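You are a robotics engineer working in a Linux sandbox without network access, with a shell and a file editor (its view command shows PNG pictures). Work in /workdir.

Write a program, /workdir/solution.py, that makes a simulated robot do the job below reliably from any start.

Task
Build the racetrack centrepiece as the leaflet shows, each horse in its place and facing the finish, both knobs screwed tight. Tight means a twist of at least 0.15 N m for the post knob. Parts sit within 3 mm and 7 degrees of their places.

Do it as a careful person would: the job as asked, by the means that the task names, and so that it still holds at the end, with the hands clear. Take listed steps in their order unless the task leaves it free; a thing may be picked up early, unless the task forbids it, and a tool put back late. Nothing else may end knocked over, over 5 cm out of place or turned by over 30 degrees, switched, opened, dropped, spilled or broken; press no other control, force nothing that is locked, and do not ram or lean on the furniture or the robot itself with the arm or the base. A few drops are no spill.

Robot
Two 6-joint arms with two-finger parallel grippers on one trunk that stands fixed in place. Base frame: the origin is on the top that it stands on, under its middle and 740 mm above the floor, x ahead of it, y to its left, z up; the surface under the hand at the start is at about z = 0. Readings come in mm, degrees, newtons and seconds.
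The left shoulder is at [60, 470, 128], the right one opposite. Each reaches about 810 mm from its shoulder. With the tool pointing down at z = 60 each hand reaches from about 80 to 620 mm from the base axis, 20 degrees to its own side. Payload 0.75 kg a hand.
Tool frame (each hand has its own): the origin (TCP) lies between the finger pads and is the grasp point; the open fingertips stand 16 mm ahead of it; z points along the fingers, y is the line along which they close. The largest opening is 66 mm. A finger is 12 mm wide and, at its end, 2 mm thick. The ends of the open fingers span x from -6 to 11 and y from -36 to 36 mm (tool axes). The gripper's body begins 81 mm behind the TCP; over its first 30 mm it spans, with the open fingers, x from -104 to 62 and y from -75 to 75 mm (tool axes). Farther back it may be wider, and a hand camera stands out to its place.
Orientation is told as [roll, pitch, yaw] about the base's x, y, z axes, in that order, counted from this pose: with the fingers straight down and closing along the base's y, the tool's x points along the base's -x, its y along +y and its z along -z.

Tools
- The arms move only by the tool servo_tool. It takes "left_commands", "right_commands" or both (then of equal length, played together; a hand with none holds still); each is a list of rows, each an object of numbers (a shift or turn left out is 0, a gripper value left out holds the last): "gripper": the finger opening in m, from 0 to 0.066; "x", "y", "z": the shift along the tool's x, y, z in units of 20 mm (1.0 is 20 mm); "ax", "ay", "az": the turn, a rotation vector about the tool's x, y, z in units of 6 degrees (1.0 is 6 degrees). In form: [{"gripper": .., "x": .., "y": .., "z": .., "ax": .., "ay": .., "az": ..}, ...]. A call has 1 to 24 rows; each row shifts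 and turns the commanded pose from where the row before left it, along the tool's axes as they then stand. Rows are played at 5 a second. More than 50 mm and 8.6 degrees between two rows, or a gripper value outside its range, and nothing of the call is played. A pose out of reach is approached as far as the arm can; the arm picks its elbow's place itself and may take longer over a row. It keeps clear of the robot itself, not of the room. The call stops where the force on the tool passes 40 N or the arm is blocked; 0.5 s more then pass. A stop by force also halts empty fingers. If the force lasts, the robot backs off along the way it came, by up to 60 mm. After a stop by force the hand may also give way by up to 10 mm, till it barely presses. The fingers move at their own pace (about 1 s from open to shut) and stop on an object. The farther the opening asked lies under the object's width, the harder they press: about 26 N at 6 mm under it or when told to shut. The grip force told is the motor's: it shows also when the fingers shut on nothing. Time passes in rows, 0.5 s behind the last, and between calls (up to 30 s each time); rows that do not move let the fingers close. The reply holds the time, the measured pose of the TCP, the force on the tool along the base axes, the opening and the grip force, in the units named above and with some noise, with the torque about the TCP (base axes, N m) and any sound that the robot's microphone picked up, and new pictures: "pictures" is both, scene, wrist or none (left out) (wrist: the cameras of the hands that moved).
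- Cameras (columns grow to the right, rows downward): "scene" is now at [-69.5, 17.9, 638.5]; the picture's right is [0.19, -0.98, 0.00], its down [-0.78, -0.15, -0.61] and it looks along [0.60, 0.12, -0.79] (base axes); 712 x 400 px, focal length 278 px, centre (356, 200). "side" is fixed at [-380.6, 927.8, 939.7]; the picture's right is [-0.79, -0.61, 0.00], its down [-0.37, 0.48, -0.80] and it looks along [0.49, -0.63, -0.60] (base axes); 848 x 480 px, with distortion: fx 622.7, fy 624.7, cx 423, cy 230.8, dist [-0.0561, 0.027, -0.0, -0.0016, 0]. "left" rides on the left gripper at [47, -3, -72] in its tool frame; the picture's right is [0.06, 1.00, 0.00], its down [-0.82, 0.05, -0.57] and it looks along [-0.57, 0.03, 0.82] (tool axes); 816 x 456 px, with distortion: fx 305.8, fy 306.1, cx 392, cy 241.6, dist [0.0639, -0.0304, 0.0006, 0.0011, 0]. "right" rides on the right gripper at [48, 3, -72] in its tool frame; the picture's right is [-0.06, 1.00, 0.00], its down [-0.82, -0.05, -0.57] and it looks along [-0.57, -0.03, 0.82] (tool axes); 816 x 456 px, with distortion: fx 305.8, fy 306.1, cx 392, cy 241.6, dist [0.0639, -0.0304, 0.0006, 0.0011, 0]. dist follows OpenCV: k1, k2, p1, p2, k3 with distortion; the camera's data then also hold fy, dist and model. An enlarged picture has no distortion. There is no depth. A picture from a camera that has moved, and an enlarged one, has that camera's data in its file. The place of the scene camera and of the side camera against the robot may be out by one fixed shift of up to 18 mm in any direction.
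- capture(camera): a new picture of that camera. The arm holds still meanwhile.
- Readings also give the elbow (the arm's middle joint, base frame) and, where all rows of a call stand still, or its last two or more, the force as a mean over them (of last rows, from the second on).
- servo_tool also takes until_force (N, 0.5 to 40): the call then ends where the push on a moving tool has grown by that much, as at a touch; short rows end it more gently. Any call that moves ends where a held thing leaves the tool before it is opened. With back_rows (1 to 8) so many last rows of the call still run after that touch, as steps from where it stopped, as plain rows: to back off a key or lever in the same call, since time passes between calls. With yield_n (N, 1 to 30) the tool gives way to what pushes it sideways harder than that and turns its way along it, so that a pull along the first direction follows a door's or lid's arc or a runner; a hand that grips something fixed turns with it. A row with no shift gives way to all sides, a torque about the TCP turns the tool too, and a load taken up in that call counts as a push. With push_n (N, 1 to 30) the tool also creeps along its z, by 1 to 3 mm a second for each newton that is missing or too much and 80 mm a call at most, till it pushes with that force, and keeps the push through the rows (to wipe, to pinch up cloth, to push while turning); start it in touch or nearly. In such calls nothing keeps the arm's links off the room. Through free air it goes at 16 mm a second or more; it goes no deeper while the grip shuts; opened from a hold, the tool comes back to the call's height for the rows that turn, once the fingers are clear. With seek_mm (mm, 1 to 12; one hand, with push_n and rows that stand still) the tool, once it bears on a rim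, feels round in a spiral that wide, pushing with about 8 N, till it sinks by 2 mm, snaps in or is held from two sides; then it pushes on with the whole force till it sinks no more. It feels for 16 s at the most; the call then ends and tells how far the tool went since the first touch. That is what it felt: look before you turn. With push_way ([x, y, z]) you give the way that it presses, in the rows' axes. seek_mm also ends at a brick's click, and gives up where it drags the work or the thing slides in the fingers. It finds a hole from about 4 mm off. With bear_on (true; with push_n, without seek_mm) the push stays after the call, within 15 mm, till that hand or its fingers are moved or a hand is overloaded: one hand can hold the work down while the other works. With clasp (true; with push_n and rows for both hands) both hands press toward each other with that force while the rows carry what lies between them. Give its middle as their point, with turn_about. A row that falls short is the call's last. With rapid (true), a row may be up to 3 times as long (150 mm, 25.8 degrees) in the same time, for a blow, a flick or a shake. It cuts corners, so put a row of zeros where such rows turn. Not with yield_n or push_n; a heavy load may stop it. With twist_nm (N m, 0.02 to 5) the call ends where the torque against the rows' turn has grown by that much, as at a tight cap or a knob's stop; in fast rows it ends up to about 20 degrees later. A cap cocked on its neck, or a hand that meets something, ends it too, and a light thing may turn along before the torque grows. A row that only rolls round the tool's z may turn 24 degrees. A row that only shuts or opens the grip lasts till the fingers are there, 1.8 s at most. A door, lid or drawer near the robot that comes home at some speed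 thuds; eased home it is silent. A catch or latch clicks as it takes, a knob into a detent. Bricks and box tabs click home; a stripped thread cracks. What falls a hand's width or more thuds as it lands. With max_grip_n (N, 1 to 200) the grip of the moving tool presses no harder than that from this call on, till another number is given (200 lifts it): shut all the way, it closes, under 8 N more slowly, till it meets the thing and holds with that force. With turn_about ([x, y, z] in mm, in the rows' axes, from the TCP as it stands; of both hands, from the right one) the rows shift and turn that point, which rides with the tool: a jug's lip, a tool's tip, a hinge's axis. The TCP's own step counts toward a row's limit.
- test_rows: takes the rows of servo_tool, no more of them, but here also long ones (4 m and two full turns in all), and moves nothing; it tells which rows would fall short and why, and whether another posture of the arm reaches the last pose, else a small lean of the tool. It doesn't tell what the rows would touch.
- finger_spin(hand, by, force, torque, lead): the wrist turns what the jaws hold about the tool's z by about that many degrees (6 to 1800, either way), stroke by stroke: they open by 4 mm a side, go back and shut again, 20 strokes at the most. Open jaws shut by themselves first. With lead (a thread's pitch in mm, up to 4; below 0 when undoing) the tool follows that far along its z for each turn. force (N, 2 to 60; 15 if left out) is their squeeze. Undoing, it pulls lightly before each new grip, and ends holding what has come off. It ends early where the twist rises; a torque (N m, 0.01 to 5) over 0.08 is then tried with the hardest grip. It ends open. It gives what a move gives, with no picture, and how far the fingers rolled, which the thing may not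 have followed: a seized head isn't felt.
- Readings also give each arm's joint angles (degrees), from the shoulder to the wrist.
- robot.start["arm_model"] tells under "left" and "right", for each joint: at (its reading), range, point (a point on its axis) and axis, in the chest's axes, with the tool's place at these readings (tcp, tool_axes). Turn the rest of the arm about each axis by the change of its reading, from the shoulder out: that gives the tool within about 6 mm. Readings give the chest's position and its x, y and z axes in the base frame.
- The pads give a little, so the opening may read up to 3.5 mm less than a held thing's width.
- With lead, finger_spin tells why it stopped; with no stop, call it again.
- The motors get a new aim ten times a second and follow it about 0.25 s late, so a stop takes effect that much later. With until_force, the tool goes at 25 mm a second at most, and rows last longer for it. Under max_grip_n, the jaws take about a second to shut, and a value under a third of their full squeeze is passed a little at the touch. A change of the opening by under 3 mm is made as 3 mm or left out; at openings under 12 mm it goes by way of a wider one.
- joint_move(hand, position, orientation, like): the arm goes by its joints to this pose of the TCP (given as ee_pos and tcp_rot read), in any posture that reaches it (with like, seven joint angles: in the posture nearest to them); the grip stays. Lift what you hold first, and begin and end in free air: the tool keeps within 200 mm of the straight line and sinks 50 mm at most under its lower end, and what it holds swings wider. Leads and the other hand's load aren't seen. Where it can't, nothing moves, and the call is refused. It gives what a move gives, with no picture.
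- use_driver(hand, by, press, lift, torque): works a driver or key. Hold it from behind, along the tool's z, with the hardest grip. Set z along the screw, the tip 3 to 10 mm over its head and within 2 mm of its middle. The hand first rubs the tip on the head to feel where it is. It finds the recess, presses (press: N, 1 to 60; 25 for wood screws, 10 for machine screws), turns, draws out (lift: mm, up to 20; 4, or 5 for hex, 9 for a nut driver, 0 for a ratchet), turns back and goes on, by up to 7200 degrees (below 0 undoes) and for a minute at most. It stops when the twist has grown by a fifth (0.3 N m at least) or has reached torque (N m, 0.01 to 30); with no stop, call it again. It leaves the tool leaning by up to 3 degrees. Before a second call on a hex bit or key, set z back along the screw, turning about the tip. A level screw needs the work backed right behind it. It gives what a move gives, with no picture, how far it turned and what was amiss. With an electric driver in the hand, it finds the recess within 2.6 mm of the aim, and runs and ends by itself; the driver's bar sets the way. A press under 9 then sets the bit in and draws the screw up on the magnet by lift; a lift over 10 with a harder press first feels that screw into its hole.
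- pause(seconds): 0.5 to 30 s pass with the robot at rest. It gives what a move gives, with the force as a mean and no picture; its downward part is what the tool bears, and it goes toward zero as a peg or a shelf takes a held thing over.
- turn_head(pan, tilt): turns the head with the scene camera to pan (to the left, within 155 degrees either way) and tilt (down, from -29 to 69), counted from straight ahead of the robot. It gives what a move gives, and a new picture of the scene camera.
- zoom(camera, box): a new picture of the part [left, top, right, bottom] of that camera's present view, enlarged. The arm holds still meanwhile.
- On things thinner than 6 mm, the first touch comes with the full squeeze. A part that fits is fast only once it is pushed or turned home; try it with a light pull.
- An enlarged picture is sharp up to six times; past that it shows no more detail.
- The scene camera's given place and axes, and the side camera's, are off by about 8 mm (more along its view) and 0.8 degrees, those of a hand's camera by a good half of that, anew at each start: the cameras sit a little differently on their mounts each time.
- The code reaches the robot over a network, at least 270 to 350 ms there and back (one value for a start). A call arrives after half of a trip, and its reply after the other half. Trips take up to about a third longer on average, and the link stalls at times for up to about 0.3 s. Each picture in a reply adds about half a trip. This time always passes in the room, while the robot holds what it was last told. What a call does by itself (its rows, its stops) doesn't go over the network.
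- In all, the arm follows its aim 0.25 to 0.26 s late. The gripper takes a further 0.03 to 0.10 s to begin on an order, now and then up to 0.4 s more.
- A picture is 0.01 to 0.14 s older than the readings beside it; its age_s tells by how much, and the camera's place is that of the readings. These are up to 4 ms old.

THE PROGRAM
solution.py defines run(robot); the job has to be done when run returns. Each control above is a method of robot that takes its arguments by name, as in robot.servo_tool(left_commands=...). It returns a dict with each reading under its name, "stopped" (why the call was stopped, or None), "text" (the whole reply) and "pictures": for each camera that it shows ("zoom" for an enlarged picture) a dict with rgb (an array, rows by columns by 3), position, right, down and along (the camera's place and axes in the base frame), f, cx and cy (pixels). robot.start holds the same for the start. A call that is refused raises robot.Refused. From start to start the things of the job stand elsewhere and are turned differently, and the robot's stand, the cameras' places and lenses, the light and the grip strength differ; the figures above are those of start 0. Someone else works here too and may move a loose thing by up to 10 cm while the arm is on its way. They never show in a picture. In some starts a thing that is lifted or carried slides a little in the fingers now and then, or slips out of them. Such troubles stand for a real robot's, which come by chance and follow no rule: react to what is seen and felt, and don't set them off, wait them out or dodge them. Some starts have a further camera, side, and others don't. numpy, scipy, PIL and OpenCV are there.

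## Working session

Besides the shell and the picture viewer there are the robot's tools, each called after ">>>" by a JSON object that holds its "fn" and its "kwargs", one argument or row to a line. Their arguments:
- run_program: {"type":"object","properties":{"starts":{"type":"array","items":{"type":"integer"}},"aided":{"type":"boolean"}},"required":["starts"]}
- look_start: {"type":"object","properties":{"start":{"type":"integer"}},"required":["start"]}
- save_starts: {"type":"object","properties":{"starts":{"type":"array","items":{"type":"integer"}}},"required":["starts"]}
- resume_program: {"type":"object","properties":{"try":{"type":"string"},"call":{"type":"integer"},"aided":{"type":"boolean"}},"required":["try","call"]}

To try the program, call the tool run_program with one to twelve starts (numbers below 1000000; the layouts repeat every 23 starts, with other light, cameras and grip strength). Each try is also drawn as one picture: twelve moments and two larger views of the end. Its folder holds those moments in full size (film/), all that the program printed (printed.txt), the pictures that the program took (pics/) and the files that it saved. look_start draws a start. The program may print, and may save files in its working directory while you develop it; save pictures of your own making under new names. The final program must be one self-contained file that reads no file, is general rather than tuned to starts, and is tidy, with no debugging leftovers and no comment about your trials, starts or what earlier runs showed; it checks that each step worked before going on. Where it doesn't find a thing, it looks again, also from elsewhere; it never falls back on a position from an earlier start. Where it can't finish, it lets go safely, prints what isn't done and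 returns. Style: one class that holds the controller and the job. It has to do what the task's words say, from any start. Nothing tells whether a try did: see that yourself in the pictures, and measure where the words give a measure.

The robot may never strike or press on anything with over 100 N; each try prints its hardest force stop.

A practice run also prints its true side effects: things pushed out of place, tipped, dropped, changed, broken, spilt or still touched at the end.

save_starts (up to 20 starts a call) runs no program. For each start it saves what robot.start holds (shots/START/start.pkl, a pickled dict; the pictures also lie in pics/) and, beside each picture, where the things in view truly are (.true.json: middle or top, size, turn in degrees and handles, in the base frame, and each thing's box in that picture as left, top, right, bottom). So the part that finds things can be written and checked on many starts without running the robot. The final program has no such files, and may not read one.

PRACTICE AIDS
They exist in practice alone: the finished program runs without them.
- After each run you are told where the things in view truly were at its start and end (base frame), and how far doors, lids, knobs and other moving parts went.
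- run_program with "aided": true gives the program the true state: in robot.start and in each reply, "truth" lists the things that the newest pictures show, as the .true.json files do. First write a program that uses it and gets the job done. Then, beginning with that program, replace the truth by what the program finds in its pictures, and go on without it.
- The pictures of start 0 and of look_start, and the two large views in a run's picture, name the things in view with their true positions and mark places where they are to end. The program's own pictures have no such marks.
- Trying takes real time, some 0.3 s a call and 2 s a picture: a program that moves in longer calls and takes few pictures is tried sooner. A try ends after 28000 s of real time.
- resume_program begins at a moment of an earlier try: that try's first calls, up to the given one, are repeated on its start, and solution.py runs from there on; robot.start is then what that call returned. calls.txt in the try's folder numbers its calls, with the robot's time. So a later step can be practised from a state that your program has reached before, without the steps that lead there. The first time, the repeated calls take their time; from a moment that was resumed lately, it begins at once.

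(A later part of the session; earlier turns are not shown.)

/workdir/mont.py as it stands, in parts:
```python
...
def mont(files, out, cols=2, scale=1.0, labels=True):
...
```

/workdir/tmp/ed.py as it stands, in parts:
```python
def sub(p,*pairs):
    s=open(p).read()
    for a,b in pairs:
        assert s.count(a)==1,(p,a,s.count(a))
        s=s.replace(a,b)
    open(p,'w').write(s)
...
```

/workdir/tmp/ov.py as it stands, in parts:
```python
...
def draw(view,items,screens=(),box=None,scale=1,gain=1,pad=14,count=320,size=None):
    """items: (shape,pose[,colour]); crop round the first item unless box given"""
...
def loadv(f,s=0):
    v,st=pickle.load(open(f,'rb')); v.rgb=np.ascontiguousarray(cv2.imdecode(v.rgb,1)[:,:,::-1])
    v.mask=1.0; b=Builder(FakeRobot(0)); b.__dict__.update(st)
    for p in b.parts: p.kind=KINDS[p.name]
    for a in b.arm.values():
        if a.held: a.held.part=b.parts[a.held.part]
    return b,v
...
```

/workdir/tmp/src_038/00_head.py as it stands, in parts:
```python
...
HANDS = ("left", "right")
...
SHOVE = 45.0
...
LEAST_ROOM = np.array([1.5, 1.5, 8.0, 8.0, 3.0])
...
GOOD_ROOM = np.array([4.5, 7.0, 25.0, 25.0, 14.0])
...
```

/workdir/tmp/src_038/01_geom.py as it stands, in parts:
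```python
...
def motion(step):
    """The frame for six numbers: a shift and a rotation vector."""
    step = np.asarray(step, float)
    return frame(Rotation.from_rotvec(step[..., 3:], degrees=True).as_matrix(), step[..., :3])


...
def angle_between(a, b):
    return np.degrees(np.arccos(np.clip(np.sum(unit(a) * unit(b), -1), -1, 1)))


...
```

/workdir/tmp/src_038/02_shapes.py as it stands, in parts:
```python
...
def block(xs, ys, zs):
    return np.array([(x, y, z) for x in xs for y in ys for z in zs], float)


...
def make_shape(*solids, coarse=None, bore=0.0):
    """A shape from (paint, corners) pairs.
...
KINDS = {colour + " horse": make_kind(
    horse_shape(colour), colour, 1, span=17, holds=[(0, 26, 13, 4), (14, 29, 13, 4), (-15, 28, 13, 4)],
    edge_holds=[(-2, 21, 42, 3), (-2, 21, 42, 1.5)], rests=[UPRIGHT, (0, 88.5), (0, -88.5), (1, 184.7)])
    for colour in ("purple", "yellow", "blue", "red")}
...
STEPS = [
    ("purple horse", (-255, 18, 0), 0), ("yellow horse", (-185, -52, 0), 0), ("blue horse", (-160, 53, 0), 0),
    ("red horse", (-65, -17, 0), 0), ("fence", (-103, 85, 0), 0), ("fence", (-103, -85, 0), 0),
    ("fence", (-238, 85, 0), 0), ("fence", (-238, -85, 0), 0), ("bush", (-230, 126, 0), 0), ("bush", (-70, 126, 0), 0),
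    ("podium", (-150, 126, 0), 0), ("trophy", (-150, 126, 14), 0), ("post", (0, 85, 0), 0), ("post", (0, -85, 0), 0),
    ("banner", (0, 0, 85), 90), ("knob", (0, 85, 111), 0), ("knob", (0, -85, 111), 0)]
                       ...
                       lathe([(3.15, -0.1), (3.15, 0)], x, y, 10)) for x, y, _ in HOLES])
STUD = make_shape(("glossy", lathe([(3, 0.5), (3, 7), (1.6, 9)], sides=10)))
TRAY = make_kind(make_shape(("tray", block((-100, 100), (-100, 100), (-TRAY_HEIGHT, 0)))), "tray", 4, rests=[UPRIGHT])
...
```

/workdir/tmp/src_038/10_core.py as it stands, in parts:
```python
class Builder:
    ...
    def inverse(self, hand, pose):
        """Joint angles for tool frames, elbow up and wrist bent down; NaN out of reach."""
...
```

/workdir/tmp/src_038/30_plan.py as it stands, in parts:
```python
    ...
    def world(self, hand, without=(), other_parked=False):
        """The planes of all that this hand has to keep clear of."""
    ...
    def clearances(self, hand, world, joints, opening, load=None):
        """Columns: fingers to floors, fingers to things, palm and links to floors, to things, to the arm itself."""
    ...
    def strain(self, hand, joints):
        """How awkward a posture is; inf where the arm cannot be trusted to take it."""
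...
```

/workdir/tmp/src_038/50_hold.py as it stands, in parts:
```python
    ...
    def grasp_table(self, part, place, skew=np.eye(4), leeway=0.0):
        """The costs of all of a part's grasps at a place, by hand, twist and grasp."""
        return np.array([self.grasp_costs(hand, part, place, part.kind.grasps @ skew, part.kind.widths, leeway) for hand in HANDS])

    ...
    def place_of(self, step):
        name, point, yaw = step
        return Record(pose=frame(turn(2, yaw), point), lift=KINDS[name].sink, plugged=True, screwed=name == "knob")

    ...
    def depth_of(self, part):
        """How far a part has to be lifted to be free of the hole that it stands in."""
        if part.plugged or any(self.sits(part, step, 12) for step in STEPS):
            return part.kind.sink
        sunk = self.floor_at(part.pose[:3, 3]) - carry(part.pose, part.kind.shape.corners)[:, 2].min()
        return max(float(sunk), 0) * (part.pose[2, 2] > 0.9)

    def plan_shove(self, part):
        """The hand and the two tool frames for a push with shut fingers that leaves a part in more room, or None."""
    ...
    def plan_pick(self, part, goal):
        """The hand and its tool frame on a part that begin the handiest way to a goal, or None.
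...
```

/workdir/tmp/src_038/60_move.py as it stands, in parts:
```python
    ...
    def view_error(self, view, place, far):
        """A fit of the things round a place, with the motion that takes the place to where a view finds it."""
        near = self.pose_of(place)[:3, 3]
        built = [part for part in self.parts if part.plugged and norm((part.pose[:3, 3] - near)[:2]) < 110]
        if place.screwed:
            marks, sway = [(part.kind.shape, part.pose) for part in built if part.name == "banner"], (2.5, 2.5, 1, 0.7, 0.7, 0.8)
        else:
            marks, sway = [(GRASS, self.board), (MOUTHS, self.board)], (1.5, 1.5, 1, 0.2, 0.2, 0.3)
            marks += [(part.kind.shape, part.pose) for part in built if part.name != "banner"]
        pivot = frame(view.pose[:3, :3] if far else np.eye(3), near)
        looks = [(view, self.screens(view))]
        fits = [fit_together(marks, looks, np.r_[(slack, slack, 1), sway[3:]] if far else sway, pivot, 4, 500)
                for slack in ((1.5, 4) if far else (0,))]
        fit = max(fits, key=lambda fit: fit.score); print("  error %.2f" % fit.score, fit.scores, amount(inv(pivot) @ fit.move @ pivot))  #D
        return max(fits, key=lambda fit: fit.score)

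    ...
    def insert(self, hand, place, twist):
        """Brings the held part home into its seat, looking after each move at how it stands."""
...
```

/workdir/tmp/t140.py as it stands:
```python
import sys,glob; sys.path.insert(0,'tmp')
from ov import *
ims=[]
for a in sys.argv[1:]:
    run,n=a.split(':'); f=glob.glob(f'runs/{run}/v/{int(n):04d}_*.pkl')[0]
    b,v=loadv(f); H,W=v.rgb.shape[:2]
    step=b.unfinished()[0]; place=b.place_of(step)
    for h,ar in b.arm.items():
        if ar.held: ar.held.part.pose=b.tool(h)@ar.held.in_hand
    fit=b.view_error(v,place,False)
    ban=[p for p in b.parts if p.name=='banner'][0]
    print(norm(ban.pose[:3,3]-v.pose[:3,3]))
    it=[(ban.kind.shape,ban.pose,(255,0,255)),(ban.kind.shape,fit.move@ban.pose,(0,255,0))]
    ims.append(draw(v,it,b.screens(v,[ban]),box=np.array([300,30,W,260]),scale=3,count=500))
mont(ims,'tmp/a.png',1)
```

```bash
cd /workdir && cat > tmp/e1.py <<'E'
import sys; sys.path.insert(0,'tmp')
from ed import *
sub('src/02_shapes.py',('STUD = make_shape(','BANNER_TOP = make_shape(("red", block((-96, 96), (-9, 9), (25.9, 26))))\nSTUD = make_shape('))
sub('src/60_move.py',('''            marks, sway = [(part.kind.shape, part.pose) for part in built if part.name == "banner"], (2.5, 2.5, 1, 0.7, 0.7, 0.8)
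''','''            marks, sway = [(part.kind.shape, part.pose) for part in built if part.name == "banner"], (2.5, 2.5, 0.4, 0.7, 0.7, 0.8)
            marks += [(BANNER_TOP, pose) for _, pose in marks if not far]
'''))
E
python3 tmp/e1.py && ./mkx.sh e9 && python3 tmp/t140.py 038_start2003:642 038_start2003:650; sed -n '755,781p;899,960p' runs/038_start2003/log.txt | grep -v stands | cut -c1-170; cat src/50_hold.py
```

```text
  error 0.68 [(249, 0.51), (204, 0.84)] [-0.54 -0.02  0.02 -0.65 -0.08  0.19]
167.62089714066133
  error 0.68 [(240, 0.55), (196, 0.81)] [-0.77 -0.04 -0.11 -0.47 -0.28  0.19]
154.37617534343832
[829] TROUBLE the knob does not sit
  board 0.75 [-0.01  0.04  0.    0.    0.    0.01]
  board 0.75 [-0. -0.  0.  0.  0. -0.]
  tray [0.12 0.1  0.   0.   0.   0.05]
  tray [-0.14  7.98  0.    0.    0.    0.08]
[847] LOCATE knob t 1365.0
  leads 0.68/0.76 [449. -98.  33.]
  leads 0.68/0.76 [449. -98.  33.]
  [850] lead [450.05 -99.51  31.62] 0.76 0.86
  examined 0.61 [0.68 0.61 0.54 0.65 0.  ] [439.5  -85.75  32.39  41.74  86.   -39.61]
  rivals
[861] PICK knob left slant 48 width 25 skew 0 cost 11.1 at [ 96.04 351.26  12.82] t 1414.9
[1111] TROUBLE no knob can be taken
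  board 0.75 [-0.06  0.19  0.    0.    0.    0.02]
  board 0.75 [-0.  0.  0.  0.  0. -0.]
  tray [ 0.03  0.01  0.    0.    0.   -0.02]
  tray [ 0.02 -0.1   0.    0.    0.   -0.05]
[1128] LOCATE knob t 1832.4
  leads 0.67/0.74 [451. -99.  32.]
  leads 0.67/0.74 [451. -99.  32.]
  route 0.12 3
  [1131] lead [450.88 -98.19  32.57] 0.83 0.89
  route 0.12 3
  examined 0.63 [0.73 0.64 0.54 0.65 0.  ] [439.84 -85.17  34.05  41.36  86.13 -39.25]
  rivals
  route 0.12 4
  [1144] lead [450.41 -99.2   30.73] 0.80 0.87
  route 0.12 3
  examined 0.61 [0.74 0.65 0.63 0.68 0.06] [ 439.95  -86.69   30.29  -36.17  101.03 -110.91]
  rivals
  leads
  leads -0.40/0.91 [292.  -7.  33.] -0.40/0.83 [351.  60.  33.] -0.40/0.92 [321.  15.  33.]
  leads
  leads -0.45/0.45 [ 270. -418.   12.]
  leads
  leads 0.50/0.92 [ 285. -158.   32.] 0.47/0.83 [ 282. -208.   12.] 0.40/0.93 [273. -98.  33.]
  [1183] lead [ 284.54 -157.65   32.25]
  [1186] lead [ 308.29 -242.01   29.73] 0.17 0.58
  examined -0.03 [0.2  0.28 0.18 0.15 0.  ] [ 309.26 -192.02   33.07 -124.36   12.79  118.01]
  [1195] lead [273.11 -97.59  33.35]
  leads 0.06/0.38 [ 319. -232.   30.] 0.01/0.49 [ 450. -100.   33.]
  leads 0.64/0.53 [448. -96.  34.] 0.49/0.83 [ 278. -159.   32.] 0.38/0.97 [ 336. -192.   11.]
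  [1208] lead [ 364.18 -189.56   12.26] 0.19 0.54
  examined -0.28 [0.26 0.26 0.19 0.26 0.  ] [ 381.78 -191.25   12.18 -124.92   11.73  118.55]
  leads 0.58/0.68 [488. -91.  12.] 0.52/0.61 [454. -98.  33.] 0.44/0.72 [328. 190.  12.]
  [1220] lead [451.19 -99.15  31.17] 0.59 0.82
  examined 0.58 [0.61 0.67 0.63 0.7  0.06] [439.76 -86.44  31.76  40.25  78.96 -41.03]
  rivals
  [1232] lead [335.71 154.78  32.84] 0.41 0.46
  examined 0.13 [0.41 0.28 0.24 0.22 0.  ] [339.23 137.34  33.32 -78.87  66.37  74.84]
  leads 0.34/0.50 [287. 156.  11.] 0.27/0.54 [279. 124.  34.] 0.14/0.37 [ 378. -188.   33.]
  [1248] lead [284.25 147.99  14.43] 0.00 0.28
  examined 0.11 [0.09 0.27 0.28 0.3  0.  ] [244.22 139.9   33.86   1.15  92.99  -1.09]
  leads 0.67/0.79 [450. -98.  33.] 0.67/0.89 [ 476. -113.   12.]
  [1263] lead [449.84 -99.3   30.41] 0.55 0.69
  route 0.12 3
  examined 0.63 [0.55 0.62 0.73 0.73 0.  ] [439.47 -86.55  32.61  41.46  86.09 -39.35]
  rivals

    # ------------------------------------------------------------ choosing grasps and stations

    def hold_costs(self, hand, world, tools, widths, lift, leeway=0.0, approach=APPROACH):
        """How awkward it is to come to each of these tool frames, to stand there and to rise from it."""
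        slant = angle_between(tools[:, :3, 2], (0, 0, -1))
        stages = [self.inverse(hand, poses) for poses in (tools, tools @ shift(z=-approach), shift(z=lift + HOVER) @ tools)]
        cost = np.max([self.strain(hand, joints) for joints in stages], 0) + (slant / 40) ** 2
        cost += np.degrees(np.arcsin(np.abs(tools[:, 2, 1]).clip(0, 1))) / 20
        with np.errstate(invalid="ignore"):
            cost[(slant > 65) | (np.ptp(stages, axis=0).max(1) > 60)] = np.inf
        for width in np.unique(widths):
            rooms = []
            for joints in stages:
                live = np.flatnonzero(np.isfinite(cost) & (widths == width))
                if len(live):
                    room = np.full((len(cost), 5), np.inf)
                    room[live] = self.clearances(hand, world, joints[live], width + 12)
                    cost[np.any(room < LEAST_ROOM * (1 - leeway) - leeway, 1)] = np.inf
                    rooms.append(room)
            if rooms:
                lack = np.maximum(GOOD_ROOM - np.min(rooms, 0), 0) / (GOOD_ROOM - LEAST_ROOM)
                cost += 2 * np.sum(lack ** 2, 1)
        failed = [tool for who, tool in self.failed if who == hand]
        for tool in failed:
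            near = (norm(tools[:, :3, 3] - tool[:3, 3], axis=1) < 20) & (np.einsum("nij,ij->n", tools[:, :3, :3], tool[:3, :3]) > 2.8)
            cost[near] += 6
        return cost

    def grasp_costs(self, hand, part, place, grasps, widths, leeway=0.0):
        """For each twist of a part at a place and each of these grasps: how awkward it is for a hand."""
        tools = (self.pose_of(place) @ part.kind.symmetry)[:, None] @ grasps
        slant = angle_between(grasps[:, :3, 2], (0, 0, -1))
        cost = np.tile(np.where(slant < 16 + 5 * leeway, slant / 2, np.inf) if place.screwed else 0 * slant, (len(tools), 1))
        cost += norm(carry(grasps, [(0, 0, 11)])[:, 0, ::2] - part.kind.holds[0][:2], axis=1) / 50 + 8 * (widths > 45)
        live, approach = np.isfinite(cost), KNOB_APPROACH if place.screwed and leeway else APPROACH
        cost[live] += self.hold_costs(hand, self.world(hand, [part], other_parked=True), tools[live],
                                      np.broadcast_to(widths, cost.shape)[live], place.lift, leeway, approach)
        if place.screwed:
            blocked = np.maximum.accumulate([np.roll(np.isinf(cost), ahead, 0) for ahead in range(1, 15)])
            cost += 2 * blocked.mean(0)
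        return cost

    def grasp_table(self, part, place, skew=np.eye(4), leeway=0.0):
        """The costs of all of a part's grasps at a place, by hand, twist and grasp."""
        return np.array([self.grasp_costs(hand, part, place, part.kind.grasps @ skew, part.kind.widths, leeway) for hand in HANDS])

    def room_for(self, part, poses, floors=()):
        """How far a part in each of these poses would be from everything else."""
        shapes = self.lying_about([part]) + self.fixtures() + [(SURROUNDINGS, self.bench), *floors]
        solids = np.concatenate([shape.bulk @ inv(pose) for shape, pose in shapes])
        return gaps(solids, poses, [skin(block(*zip(part.kind.shape.corners.min(0), part.kind.shape.corners.max(0))))])

    def table_spots(self, part, rest, yaws):
        """Free places on the table that are handy for both arms, or for one."""
        spots = np.stack(np.meshgrid(np.arange(90, 560, 30), np.arange(-450, 451, 30), 0), -1).reshape(-1, 3)
        spots = spots[carry(inv(self.bench), spots)[:, 1] > WORK_Y[0] + 90]
        spans = np.array([norm(spots[:, :2] - self.arm[hand].shoulder[:2], axis=1) for hand in HANDS])
        places = []
        for yaw in yaws:
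            poses = frame(turn(2, yaw), spots) @ resting(part.kind, rest, (0, 0), 0)
            room = self.room_for(part, poses, self.floors()[1:])
            for awkward in (spans.max(0), *np.abs(spans - 420)):
                places.append(poses[np.argmin(awkward + 6 * (60 - room) + 1000 * (room < 22))])
        return [Record(pose=pose, lift=0.0, plugged=False, screwed=False) for pose in places]

    def stations(self, part):
        """Where a part can be stood up to be taken again; a peg that would stick in a round hole goes into a post's socket."""
        kind = part.kind
        if kind.foot == 0:
            return self.table_spots(part, np.eye(3), [0] if kind.round else range(0, 180, 30))
        like = KINDS["post"] if kind.snug else kind
        fitting = [self.place_of(step) for step in STEPS if np.array_equal(KINDS[step[0]].feet, like.feet)]
        return [place for place in fitting if self.room_for(part, self.pose_of(place)[None])[0] > 4]

    def place_of(self, step):
        name, point, yaw = step
        return Record(pose=frame(turn(2, yaw), point), lift=KINDS[name].sink, plugged=True, screwed=name == "knob")

    def pose_of(self, place):
        """A place in the base frame; those on the board go with it."""
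        return self.board @ place.pose if place.plugged else place.pose

    def prospects(self, part, goal, thorough):
        """What it costs to get a part to its goal: from each place on the way, and from each hand and grasp.

        A knob should be taken to its stud from where it stood upright, as only then is its axis well known."""
        places = [goal] + (self.stations(part) if thorough else [])
        tables = np.array([self.grasp_table(part, place).min(1) for place in places])
        onward = np.full(len(places), ASKEW_COST * goal.screwed)
        held = tables[0] + onward[0]
        for _ in range(4 * thorough):
            onward[1:] = (tables[1:] + np.minimum(held, tables[0])).min((1, 2)) + STATION_COST
            held = np.minimum((tables + onward[:, None, None]).min(0),
                              (swap_table(part.name) + held[::-1, None]).min(2) + HANDOVER_COST)
        return Record(places=places, onward=onward, held=held, upright=np.minimum(held, tables[0]))

    def depth_of(self, part):
        """How far a part has to be lifted to be free of the hole that it stands in."""
        if part.plugged or any(self.sits(part, step, 12) for step in STEPS):
            return part.kind.sink
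        sunk = self.floor_at(part.pose[:3, 3]) - carry(part.pose, part.kind.shape.corners)[:, 2].min()
        return max(float(sunk), 0) * (part.pose[2, 2] > 0.9)

    def plan_shove(self, part):
        """The hand and the two tool frames for a push with shut fingers that leaves a part in more room, or None."""
        centre, corners = carry(part.pose, part.kind.centre), carry(part.pose, part.kind.shape.corners)
        lean, roll = (grid.ravel() for grid in np.meshgrid((-20, 0, 20, 35, 50, 62), (0, 60, -60, 180)))
        bottom, shoves = corners[:, 2].min(), []
        walls = [(shape, pose) for shape, pose in self.floors()[1:] if pose[2, 3] > bottom + 8]
        for hand, way in product(HANDS, turn(2, np.arange(0, 360, 22.5))[:, :, 0]):
            shoulder, end = self.arm[hand].shoulder, centre + SHOVE * way
            room = self.room_for(part, frame(origin=np.outer(np.linspace(0, SHOVE, 5), way)) @ part.pose, walls)
            if room.min() < min(room[0], 2) - 2 or np.any(carry(inv(self.bench), end)[:2] < (WORK_X[0] + 80, WORK_Y[0] + 80)):
                continue
            touch = centre - 150 * way * (1 - min(enters(part.kind.shape, part.pose, centre - 150 * way, centre[None], 11)[0], 1))
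            attitudes = turn(2, heading(centre - shoulder)) @ turn(1, -lean) @ turn(2, roll) @ TOOL_DOWN
            tools = [frame(attitudes, touch + way * far) @ shift(z=3 - FINGERTIPS) for far in np.linspace(0, SHOVE + 6, 3)]
            cost = np.max([self.hold_costs(hand, self.world(hand, [part], other_parked=True), stage, 0 * lean, 0, 0.5)
                           for stage in tools], 0) / 3
            cost += abs(norm((end - shoulder)[:2]) - 400) / 12 - min(room[-1], 40) / 8 + np.ptp(self.floor_at(corners + SHOVE * way)) / 3
            shoves += [Record(hand=hand, start=tools[0][k], end=tools[-1][k], cost=cost[k]) for k in np.flatnonzero(np.isfinite(cost))]
        return next((shove for shove in sorted(shoves, key=lambda shove: shove.cost)[:40]
                     if self.permitted(shove.hand, np.array([shove.start, shove.end]))), None)

    def plan_pick(self, part, goal):
        """The hand and its tool frame on a part that begin the handiest way to a goal, or None.

        A loose part that the fingers cannot meet squarely is taken askew, and rolls into line as they shut."""
        upright = part.pose[2, 2] > 0.99
        lift = self.depth_of(part)
        place = Record(pose=part.pose, lift=lift, plugged=False, screwed=False)
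        off = (part.pose - self.pose_of(goal))[:3, 3]
        wedged = part.kind.snug and norm(off[:2]) < 6 and off[2] < PEG - 3
        for leeway, angles in ((0, [0]), (0.7, [0] if lift > 4 else [0, 12, -12, 24, -24, 33, -33])):
            skews = shift(z=12) @ frame(turn(0, angles)) @ frame(origin=np.outer(12 + np.abs(angles) / 8, (0, 0, -1)))
            here = np.array([self.grasp_table(part, place, skew, leeway) + angle ** 2 / 80 for skew, angle in zip(skews, angles)])
            for thorough in (False, True):
                prospects = self.prospects(part, goal, thorough)
                totals = here + (prospects.upright if upright else prospects.held)[:, None]
                if totals.min() < 1.5 * STATION_COST:
                    break
            for best in np.argsort(totals, None)[:min(np.isfinite(totals).sum(), 60)]:
                skew, side, twist, grasp = np.unravel_index(best, totals.shape)
                hand, tool = HANDS[side], part.pose @ part.kind.symmetry[twist] @ part.kind.grasps[grasp] @ skews[skew]
                nearer = shift(*(4 - 4 * leeway) * unit((self.arm[hand].shoulder - tool[:3, 3])[:2])) @ tool
                if self.permitted(hand, np.array([nearer @ shift(z=-APPROACH), nearer])):
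                    return Record(part=part, hand=hand, tool=tool, width=part.kind.widths[grasp], lift=lift,
                                  cost=totals.flat[best], skew=skews[skew], wedged=wedged)
        return None

    def plan_carry(self, hand, goal):
        """What a hand had best do with what it holds: set it at a place, or meet the other hand; None if neither."""
        held = self.arm[hand].held
        part, grasp = held.part, inv(held.in_hand)
        options = []
        for thorough in (False, True):
            prospects = self.prospects(part, goal, thorough)
            prospects.onward[0] *= not held.stood
            for place, onward in zip(prospects.places, prospects.onward):
                costs = self.grasp_costs(hand, part, place, grasp[None], held.width, 0.7)[:, 0]
                options.append(Record(cost=costs.min() + onward, place=place, twist=part.kind.symmetry[costs.argmin()]))
            if options[0].cost < 1.5 * STATION_COST:
                return options[0]
        costs = swap_costs(part.kind, grasp, held.width) + prospects.held[HANDS.index(OTHER[hand])] + HANDOVER_COST
        for twist, choice in zip(*np.unravel_index(np.argsort(costs, None)[:12], costs.shape)):
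            taker = part.kind.symmetry[twist] @ part.kind.grasps[choice]
            if costs[twist, choice] < min(option.cost for option in options):
                cost, posture = self.meeting(hand, held.in_hand @ taker)
                options.append(Record(cost=costs[twist, choice] + cost / 3, place=None, posture=posture, taker=taker,
                                      width=part.kind.widths[choice]))
        best = min(options, key=lambda option: option.cost)
        return best if np.isfinite(best.cost) else None

    def meeting(self, hand, taker):
        """The cost and the giving arm's posture for a handover in which the other tool stands at this frame of its own."""
        held, other = self.arm[hand].held, OTHER[hand]
        across, up = unit((0, 0, 1) - taker[:3, 2]) * np.sign(self.arm[other].shoulder[1]), -unit((0, 0, 1) + taker[:3, 2])
        pitch, roll, yaw, *point = np.random.default_rng(0).uniform((-45, -35, -55, 170, -180, 110), (45, 35, 55, 430, 180, 340), (5000, 6)).T
        givers = frame(turn(2, yaw) @ turn(0, roll) @ turn(1, pitch) @ np.array([np.cross(across, up), across, up]), np.transpose(point))
        stages = [(who, self.inverse(who, tools @ shift(z=-back)))
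                  for who, tools in ((hand, givers), (other, givers @ taker)) for back in (0, APPROACH)]
        cost = sum(self.strain(who, joints) for who, joints in stages) / 2 + point[2] / 150
        order = np.argsort(cost)[:min(np.isfinite(cost).sum(), 150)]
        for who, joints in stages:
            if len(order):
                load = carry(held.in_hand, held.part.kind.shape.corners) if who == hand else None
                room = self.clearances(who, self.world(who, other_parked=True), joints[order], 50, load)
                order = order[np.all(room > (35, 25, 30, 25, 10), 1)]
        return (cost[order[0]], stages[0][1][order[0]]) if len(order) else (np.inf, None)
```

```bash
cd /workdir && sed -n '1,34p;60,264p' src/40_find.py
```

```text
    # ------------------------------------------------------------ finding the parts

    def panorama(self):
        """The scene camera's whole view, put together from nine enlargements."""
        whole = self.scene_view(self.call("capture", camera="scene"), "scene")
        height, width = whole.rgb.shape[:2]
        view = Record(rgb=cv2.resize(whole.rgb, None, fx=3, fy=3), pose=whole.pose, dist=whole.dist, mask=1.0,
                      focal=whole.focal * 3, centre=whole.centre * 3 + 1)
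        columns, rows = (np.round(np.linspace(0, size, 4)).astype(int).tolist() for size in (width, height))
        for top, bottom in zip(rows, rows[1:]):
            for left, right in zip(columns, columns[1:]):
                tile = self.scene_view(self.call("zoom", camera="scene", box=[left, top, right, bottom]), "zoom")
                gain = whole.rgb[top:bottom, left:right].mean((0, 1)) / tile.rgb.mean((0, 1))
                scale = view.focal / tile.focal
                cv2.warpAffine((tile.rgb * gain).clip(0, 255).astype(np.uint8),
                               np.c_[np.diag(scale), view.centre - scale * tile.centre],
                               view.rgb.shape[1::-1], view.rgb, cv2.INTER_LINEAR, cv2.BORDER_TRANSPARENT)
        return view

    def floor_at(self, points):
        """The height of the table, the board or a tray under points."""
        height = np.zeros(np.shape(points)[:-1])
        for shape, pose in self.floors()[1:]:
            local = carry(inv(pose), points)[..., :2]
            over = np.all((local > shape.corners.min(0)[:2]) & (local < shape.corners.max(0)[:2]), -1)
            height = np.where(over, pose[2, 3], height)
        return height

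    def grounds(self):
        """The corners of the evenly coloured faces that parts may lie on."""
        slabs = [carry(pose, shape.corners) for shape, pose in self.floors()[1:]]
        return slabs + [slab[1::2] for slab in slabs] + [carry(self.board, strip) for strip in GRASS.solids]

        window = np.ones((int(kind.shape.radius / 4) * 2 + 1,) * 2, np.uint8)
        peaks = (density >= cv2.dilate(density, window)) & (density > 0.11)
        points = grid[peaks][np.argsort(-density[peaks])]
        raised = self.floor_at(points) > 0
        return np.r_[points[~raised][:8], points[raised][:8]]

    def unexplained(self, kind, view, screens):
        """Where a view shows a kind's paint on nothing that is known."""
        known = [(shape, pose) for shape, pose, margin in screens if margin >= 0] + [(SURROUNDINGS, self.bench)]
        if kind.paint not in ("black", "white"):
            known = [(shape, pose) for shape, pose in known if shape.coats[0] not in ("black", "glossy", "table")]
        if kind is TRAY:
            return cv2.morphologyEx(paint_map(view, kind.paint, known + [(BOARD, self.board)]), cv2.MORPH_CLOSE, np.ones((25, 25)))
        found = paint_map(view, kind.paint, known, self.grounds())
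        if kind.paint == "leaves":  # A bush on its head shows only a rim of them.
            return np.minimum(2.5 * cv2.GaussianBlur(found, (0, 0), 4 * view.focal[0] / view.pose[2, 3]), 1)
        return found

    def search(self, kind, view, near=None, within=50.0, without=(), guesses=()):
        """Fits of a resting part at guessed poses and on a view's unexplained patches of its paint, best first."""
        looks = [(view, self.screens(view, without))]
        found = self.unexplained(kind, *looks[0])
        around = turn(2, np.arange(0, 360, 45)) @ (0 if near is None else kind.shape.radius / 2, 0, 0)
        groups = [[(pose, -0.1)] for pose in guesses] + [
            placings(kind, view, found, seed, floor) for seed in self.seeds(kind, view, found, near, within)
            for floor in np.unique(self.floor_at(seed + around))]
        fits = []
        for group in filter(None, groups):
            trials = [(self.fit_resting(kind, pose, looks, 3.0, passes=2, count=110), handicap) for pose, handicap in group]
            first, handicap = max(trials, key=lambda trial: trial[0].score - trial[1])
            away = unit((first.pose[:3, 3] - view.pose[:3, 3]) * (1, 1, 0)) * min(kind.shape.radius / 8, 9)
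            centre = shift(*carry(first.pose, kind.centre))
            ends = centre @ frame(turn(2, [0] if kind.round or first.pose[2, 2] > 0.99 else [0, 180])) @ inv(centre) @ first.pose
            best = max((self.fit_resting(kind, shift(*(away * way)) @ pose, looks, 2.0) for pose in ends for way in (0, -1, 1)),
                       key=lambda fit: fit.score)
            best.centre = carry(best.pose, kind.centre)
            best.cover = coverage(kind, best.pose, view, found)
            best.worth = best.score - handicap - 0.5 * max(0.8 - best.share, 0) - max(0.5 - best.cover, 0) * (handicap >= 0)
            fits.append(best)
        return sorted(fits, key=lambda fit: -fit.worth)

    def search_tumbled(self, kind, views, near, within, without, guesses):
        """The best fit to several views of a part that lies near a point in any attitude."""
        looks = [(view, self.screens(view, without)) for view in views]
        maps = [(view, self.unexplained(kind, view, screens)) for view, screens in looks]
        resting_fits = [fit for view in views for fit in self.search(kind, view, near, within, without)[:1]]

        def loosely(pose, slack, **options):
            doubt = np.repeat([slack, np.degrees(slack / min(kind.shape.radius, 30))], 3)
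            return fit_shape(kind.shape, pose, looks, doubt, least_grain=1.0, **options)

        def judged(pose, handicap):
            fits = [fit_shape(kind.shape, pose, [look], (2.2, 2.2, 2.2, 0, 0, 0)) for look in looks]
            corners, core = carry(pose, kind.shape.corners), carry(pose, kind.core)
            cover = np.mean([coverage(kind, pose, view, found) for view, found in maps])
            buried = np.mean(core[:, 2] < self.floor_at(core) - 2)
            score = sum(fit.score * fit.share for fit in fits) / max(sum(fit.share for fit in fits), 0.8)
            worth = score - handicap - max(0.4 - cover, 0) - buried / 2 + min(corners[:, 2].min() + 3, 0) / 30
            return Record(pose=pose, centre=core.mean(0), worth=worth, info=np.array([fit.score for fit in fits] + [cover, handicap]))  #D
            return Record(pose=pose, centre=core.mean(0), worth=worth)

        trials = [loosely(pose, 2.5, passes=2, count=70) for pose in tumblings(kind, maps, near)]
        steady = [self.fit_resting(kind, pose, looks, 2.5, least_grain=1.0) for pose in [fit.pose for fit in resting_fits] + guesses]
        free = [loosely(fit.pose, 2.5) for fit in steady + sorted(trials, key=lambda fit: -fit.score)[:8]]
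        return max([judged(fit.pose, 0) for fit in resting_fits + steady] + [judged(fit.pose, 0.06) for fit in free],
                   key=lambda fit: fit.worth)

    def slots(self, name):
        """Where parts of this kind may sit in the trays."""
        trays = [pose for tray in self.trays for pose in tray @ TRAY.symmetry if pose[:3, 0] @ self.bench[:3, 0] > 0.5]
        return [tray @ shift(x, y) for tray in trays for x, y in SLOTS.get(name, ())]

    def seats(self, name):
        """The leaflet's places for parts of this kind that are still free."""
        return [self.pose_of(self.place_of(step)) for step in STEPS if step[0] == name and not self.part_at(step)]

    def note_parts(self, view):
        """Gives the parts whose places are unknown the best fits in a view, paint by paint."""
        for paint in PAINTS:
            lost = [part for part in self.parts if part.pose is None and part.kind.paint == paint]
            fits = [(fit.worth + KINDS[name].shape.radius / 400, name, fit.pose) for name in {part.name for part in lost}
                    for fit in self.search(KINDS[name], view, guesses=self.slots(name)) if fit.worth > 0.48]
            for _, name, pose in sorted(fits, key=lambda fit: -fit[0]):
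                core = carry(pose, KINDS[name].core)
                part = next((part for part in lost if part.name == name and part.pose is None), None)
                if part and all(np.isfinite(enters(other.kind.shape, other.pose, view.pose[:3, 3], core, 1.5)).mean() < 0.45
                                for other in lost if other.pose is not None):
                    part.pose = pose

    def note_trays(self, view):
        """Finds the two trays; what stands in one that has been moved goes along with it."""
        before, found = self.trays, []
        self.trays = []
        rough = [fit.pose for fit in self.search(TRAY, view, without=self.parts)[:3]]
        guesses = [pose @ motion((x, y, 0, 0, 0, yaw)) for pose in rough for x, y, yaw in product((-9, 0, 9), (-9, 0, 9), (-4, 0, 4))]
        for fit in self.search(TRAY, view, without=self.parts, guesses=before + guesses):
            if fit.score > 0.48 and len(found) < 2 and all(norm((fit.pose - tray)[:2, 3]) > 180 for tray in found):
                found.append(fit.pose)
        self.trays = found if len(found) >= len(before) else before
        for old in before:
            new = min((pose for tray in self.trays for pose in tray @ TRAY.symmetry), key=lambda pose: norm(amount(inv(old) @ pose)))
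            print("  tray", amount(inv(old) @ new))  #D
            for part in self.parts:
                if part.pose is not None and np.abs((inv(old) @ part.pose)[:2, 3]).max() < 100 and 12 < norm(amount(inv(old) @ new)) < 150:
                    part.pose = new @ inv(old) @ part.pose

    def survey(self):
        """Finds the leaflet, the trays and the parts."""
        view = self.first_view = self.panorama()
        self.bench = self.board.copy()
        self.leaflet = self.bench @ shift(-150, 190, -BOARD_HEIGHT)
        screens = [screen for screen in self.screens(view) if screen[0] is not LEAFLET]
        starts = [self.leaflet @ motion((x, y, 0, 0, 0, yaw)) for x, y, yaw in product(range(-72, 97, 24), (-14, 10), (-2, 2))]
        fits = [fit_shape(LEAFLET, pose, [(view, screens)], (8, 8, 0, 0, 0, 2), passes=4, least_grain=1.5) for pose in starts]
        self.leaflet = max(fits, key=lambda fit: fit.score).pose
        self.note_trays(view)
        self.note_parts(view)

    def lookalikes(self, part):
        """The loose parts of other kinds that this one may be mistaken for."""
        return [other for other in self.parts if other.step is None and other.name != part.name
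                and other.kind.round and other.kind.paint == part.kind.paint]

    def leads(self, part, view, least, likely=0.65):
        """The best poses for a lost part in a view, each with whether it is a likely one."""
        fits = self.search(part.kind, view, without=self.lookalikes(part), guesses=self.slots(part.name) + self.seats(part.name))
        print("  leads", *["%.2f/%.2f %s" % (fit.worth, fit.cover, fit.centre.round()) for fit in fits if fit.cover > 0.35][:3])  #D
        return [(fit.pose, fit.worth > likely) for fit in fits if fit.worth > least and fit.cover > 0.35][:3]

    def examine(self, part, lead, likely):
        """Looks from up to three sides at a pose that a lost part may have; tells whether it was found there.

        A match that has come to nothing several times before is passed over, a poor one sooner."""
        rivals, views, spot = self.lookalikes(part), [], carry(lead, part.kind.centre)
        guesses = [pose for pose in self.slots(part.name) + self.seats(part.name) + [lead]
                   if norm(carry(pose, part.kind.centre) - spot) < 40]
        fits = []
        while len(views) < (3 if fits else 1 + likely) and (view := self.close_view(spot, 150 + part.kind.shape.radius, views)):
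            views.append(view)
            if not fits:
                fits = [fit for fit in self.search(part.kind, view, spot, without=rivals, guesses=guesses) if fit.cover > 0.25]
                spot = fits[0].centre if fits else spot
                print(f"  [{self.ncall}] lead", spot, *["%.2f %.2f" % (fit.worth, fit.cover) for fit in fits[:1]])  #D
        if not fits:
            return False
        fit = self.search_tumbled(part.kind, views, spot, 50, rivals, guesses)
        print("  examined %.2f" % fit.worth, fit.info, amount(fit.pose))  #D
        if fit.worth < 0.55 - 0.1 * likely + 0.1 * (len(views) == 1):
            return False
        others = [self.search_tumbled(KINDS[name], views, fit.centre, 20, rivals, []) for name in {rival.name for rival in rivals}]
        print("  rivals", *["%.2f %s" % (other.worth, other.centre) for other in others])  #D
        if any(other.worth > fit.worth and norm(other.centre - fit.centre) < 22 for other in others):
            return False
        self.finds.append(fit.centre)
        if np.sum(norm(self.finds - fit.centre, axis=1) < part.kind.shape.radius) > (2 if fit.worth < 0.65 else 6):
            return False
        looks = [(view, self.screens(view)) for view in views]
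        part.pose, part.examined = right_way_up(part.name, fit.pose, looks), True
        for rival in rivals:
            if rival.pose is not None and norm(carry(rival.pose, rival.kind.centre) - fit.centre) < 20:
                rival.pose = None
        return True

    def shown(self, view, points, farthest=np.inf):
        """Which points a view shows."""
        rays = points - view.pose[:3, 3]
        return (in_picture(view, project(view, points), 25) & (unit(rays) @ view.pose[:3, 2] > 0.6)
                & (norm(rays, axis=1) < farthest) & in_sight(view.pose[:3, 3], points, self.screens(view)))

    def clues(self, part):
        """Poses that a lost part may have, each with whether it is a likely one.

        First come what has newly turned up in the head's view and where the part was last, then all the rest of
        that view, and then a hand's camera goes over the whole bench."""
        view = self.panorama()
        self.note_trays(view)
        print(f"[{self.ncall}] LOCATE", part.name, "t", self.reading["t"])  #D
        cells = carry(self.bench, np.stack(np.meshgrid(np.arange(*WORK_X, 50) + 25, np.arange(*WORK_Y, 50) + 25, 5), -1).reshape(-1, 3))
        cells = cells[np.all([depth_in(shape, carry(inv(pose), cells)).min(1) > 10
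                              for shape, pose in self.fixtures() + [(SURROUNDINGS, self.bench)]], 0)]
        cells = cells[np.argsort(self.shown(view, cells), kind="stable")]
        clues = self.leads(part, view, 0.2)
        if part.last is not None:
            clues = self.leads(part, changed_since(view, self.first_view), 0.1, 0.1) + [(part.last, True)] + clues
        yield from clues
        while len(cells):
            view, cells = self.close_view(cells[0], 260), cells[1:]
            if view is not None:
                cells = cells[~self.shown(view, cells, 420)]
                yield from self.leads(part, view, 0.3)

    def locate(self, part):
        """Looks for a part whose place is unknown."""
        for hand in HANDS:
            self.park(hand)
        self.follow_board()
        tried = []
        for lead, likely in self.clues(part):
            spot = carry(lead, part.kind.centre)
            if sum(norm(spot - other) < 30 for other in tried) <= likely:
                tried.append(spot)
                if self.examine(part, lead, likely):
                    return
        self.finds = []
        raise Trouble(f"a {part.name} was not found", weight=8)
```

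```bash
cd /workdir && ls runs/038_start2003/v | awk -F_ '$1>=1100 && $1<=1160' | tr '\n' ' '; cat > tmp/t143.py <<'E'
import sys,glob; sys.path.insert(0,'tmp')
from ov import *
run='038_start2003'
fs=sorted(f for f in glob.glob(f'runs/{run}/v/*.pkl') if 1129<=int(f.split('/')[-1][:4])<=1141)
ims=[]
pose=motion((439.84,-85.17,34.05,41.36,86.13,-39.25))
for f in fs:
    b,v=loadv(f)
    ims.append(draw(v,[(KINDS['knob'].shape,pose)],pad=45,size=(500,500)))
mont(ims,'tmp/a.png',3)
b.permitted=lambda *a:True
part=[p for p in b.parts if p.name=='knob' and p.step is None][0]; part.pose=pose
print('axis',pose[:3,2],'depth',b.depth_of(part),len(b.failed))
goal=b.place_of(STEPS[-1])
print(b.plan_pick(part,goal)); print(b.plan_shove(part))
place=Record(pose=part.pose,lift=0,plugged=False,screwed=False)
for lee in (0,.7,1):
    t=b.grasp_table(part,place,np.eye(4),lee); print(lee,np.isfinite(t).sum(),t.min())
print(LEAST_ROOM,GOOD_ROOM,SHOVE)
for hand in HANDS:
    tools=((pose@part.kind.symmetry)[:,None]@part.kind.grasps).reshape(-1,4,4); W=np.tile(part.kind.widths,24)
    J=b.inverse(hand,tools); st=b.strain(hand,J); sl=angle_between(tools[:,:3,2],(0,0,-1))
    ok=np.flatnonzero(np.isfinite(st)&(sl<65)); w=b.world(hand,[part],other_parked=True)
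    r=np.array([b.clearances(hand,w,J[[k]],W[k]+12)[0] for k in ok])
    for i in np.argsort(-(r-LEAST_ROOM*.3).min(1))[:6]: print(hand,W[ok[i]],sl[ok[i]].round(),st[ok[i]].round(1),r[i],tools[ok[i],:3,1])
E
rm -f tmp/a.png; python3 tmp/t143.py; grep -n "def make_kind" -A42 src/02_shapes.py | cut -d- -f2-
```

```text
1100_right.pkl 1101_zscene.pkl 1102_zleft.pkl 1114_zscene.pkl 1115_zscene.pkl 1116_zleft.pkl 1117_zright.pkl 1118_zscene.pkl 1128_pano.pkl 1131_right.pkl 1136_left.pkl 1141_right.pkl 1144_right.pkl 1149_left.pkl 1154_right.pkl 1159_left.pkl axis [ 0.62 -0.78 -0.05] depth 0 1
None
None
0 0 inf
0.7 0 inf
1 0 inf
[1.5 1.5 8.  8.  3. ] [ 4.5  7.  25.  25.  14. ] 45.0
left 25 50.0 0.9 [ -3.66 -10.27   3.85  -6.91  60.11] [-0.69 -0.52 -0.5 ]
left 16 58.0 1.2 [ -2.37 -10.46  -7.38  -4.99  60.08] [-0.58 -0.41 -0.71]
left 25 58.0 1.3 [-6.78 -6.44 -8.62 -6.08 59.95] [-0.58 -0.41 -0.71]
left 25 58.0 0.8 [-7.57 -7.52 -8.62 -8.92 60.11] [0.58 0.41 0.71]
left 16 58.0 0.8 [ -3.16 -11.2   -7.38  -7.61  60.11] [0.58 0.41 0.71]
left 25 50.0 0.9 [ -4.53 -11.21   2.98  -6.9   60.11] [-0.69 -0.52 -0.5 ]
right 25 50.0 0.7 [ 0.49 -1.52 14.03  2.3  60.12] [0.76 0.59 0.26]
right 25 33.0 0.5 [ 5.06 -3.3  45.55  5.16 56.22] [-0.78 -0.63  0.  ]
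right 25 50.0 0.7 [-0.37 -3.74 13.17 -0.44 60.12] [0.76 0.59 0.26]
right 25 33.0 0.5 [ 3.91 -4.9  44.4   2.86 56.37] [-0.78 -0.63  0.  ]
right 25 55.0 0.9 [-3.74 -4.93  9.33 -2.87 60.12] [0.69 0.52 0.5 ]
right 25 33.0 0.4 [ 5.88 -5.86 39.83  5.16 60.12] [ 0.78  0.63 -0.  ]
153:def make_kind(shape, paint, symmetry, sink=PEG, span=0, holds=(), edge_holds=(), rests=()):
    """A kind of part, whose frame stands on its seat, into which it sinks by so much at x = +-span.

    A hold is (x, z, width, depth of the fingertips); rests are the (axis, angle) turns by which it can lie,
    the usual one first."""
    coloured = np.concatenate([points for points, coat in zip(shape.solids, shape.coats) if coat == shape.coats[0]])
    spots = np.random.default_rng(0).uniform(coloured.min(0), coloured.max(0), (900, 3))
    twists = frame(turn(2, np.arange(symmetry) * 360 / symmetry))
    grasps, widths = make_grasps(shape, holds, edge_holds, twists)
    foot = -shape.corners[:, 2].min()
    core = spots[depth_in(shape, spots)[:, np.array(shape.coats) == shape.coats[0]].min(1) < 0][:120]
    return Record(shape=shape, paint=paint, symmetry=twists, round=symmetry > 4, snug=symmetry > 4 and foot > 0, sink=sink, foot=foot,
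                  feet=np.array([(-span, 0, -foot), (span, 0, -foot)]), grasps=grasps, widths=widths, holds=holds,
                  core=core, centre=core.mean(0), rests=[turn(axis, angle) for axis, angle in rests])


UPRIGHT = (0, 0)
KINDS = {colour + " horse": make_kind(
    horse_shape(colour), colour, 1, span=17, holds=[(0, 26, 13, 4), (14, 29, 13, 4), (-15, 28, 13, 4)],
    edge_holds=[(-2, 21, 42, 3), (-2, 21, 42, 1.5)], rests=[UPRIGHT, (0, 88.5), (0, -88.5), (1, 184.7)])
    for colour in ("purple", "yellow", "blue", "red")}
KINDS["fence"] = make_kind(
    make_shape(("white", block((-58, 58), (-5, 5), (24, 34))), ("white", block((-45, 45), (-2.5, 2.5), (10, 15))),
               *[("white", block((x - 4.5, x + 4.5), (-4.5, 4.5), (0, 24))) for x in (-45, 45)], peg(-45), peg(45)),
    "white", 2, span=45, holds=[(x, 28, 10, 7) for x in (0, -20, 20)],
    edge_holds=[(x, 22, 24, 2.4) for x in (0, -25, 25)] + [(x, 29, 10, 2.4) for x in (-57, 57)],
    rests=[UPRIGHT, (0, 90), (0, 180)])
KINDS["bush"] = make_kind(
    make_shape(("roses", lathe([(10.9, 16.2), (13.6, 20.8), (14.6, 26), (13.6, 31.2), (10.9, 35.8), (6.6, 39), (1.5, 40.5)])),
               ("stone", lathe([(10.8, 0), (12.4, 16)])), peg()),
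    "leaves", 24, holds=[(0, 25, 29, 6), (0, 6, 23, 4)], edge_holds=[(0, 14.7, 51, 5)], rests=[UPRIGHT, (1, 82), (1, 160)])
KINDS["podium"] = make_kind(
    make_shape(("glossy", lathe([(19, 0), (19, 20)])), peg()),
    "black", 24, holds=[(0, 11, 38, 5)], rests=[UPRIGHT, (1, 32.5), (1, 180), (1, 90)])
KINDS["trophy"] = make_kind(
    make_shape(("gold", lathe([(11, 0), (11, 6.5), (3, 10)])), ("gold", lathe([(3, 9), (3, 19)], sides=10)),
               ("gold", lathe([(4, 18), (10, 21.7), (12.5, 29.5), (13, 42)]))),
    "gold", 24, 6, holds=[(0, 34, 26, 6), (0, 3, 22, 4)], rests=[UPRIGHT, (1, 87), (1, 180)])
KINDS["post"] = make_kind(
    make_shape(("white", block((-8, 8), (-8, 8), (0, 85))), ("wood", block((-4.8, 4.8), (-4.8, 4.8), (-PEG, 0))),
               ("glossy", lathe([(3, 85), (3, 118), (1.6, 120)], sides=10))),
    "white", 4, span=7, holds=[(0, 62, 16, 4), (0, 46, 16, 4), (0, 22, 16, 4)], rests=[UPRIGHT, (1, 90)])
KINDS["banner"] = make_kind(
```

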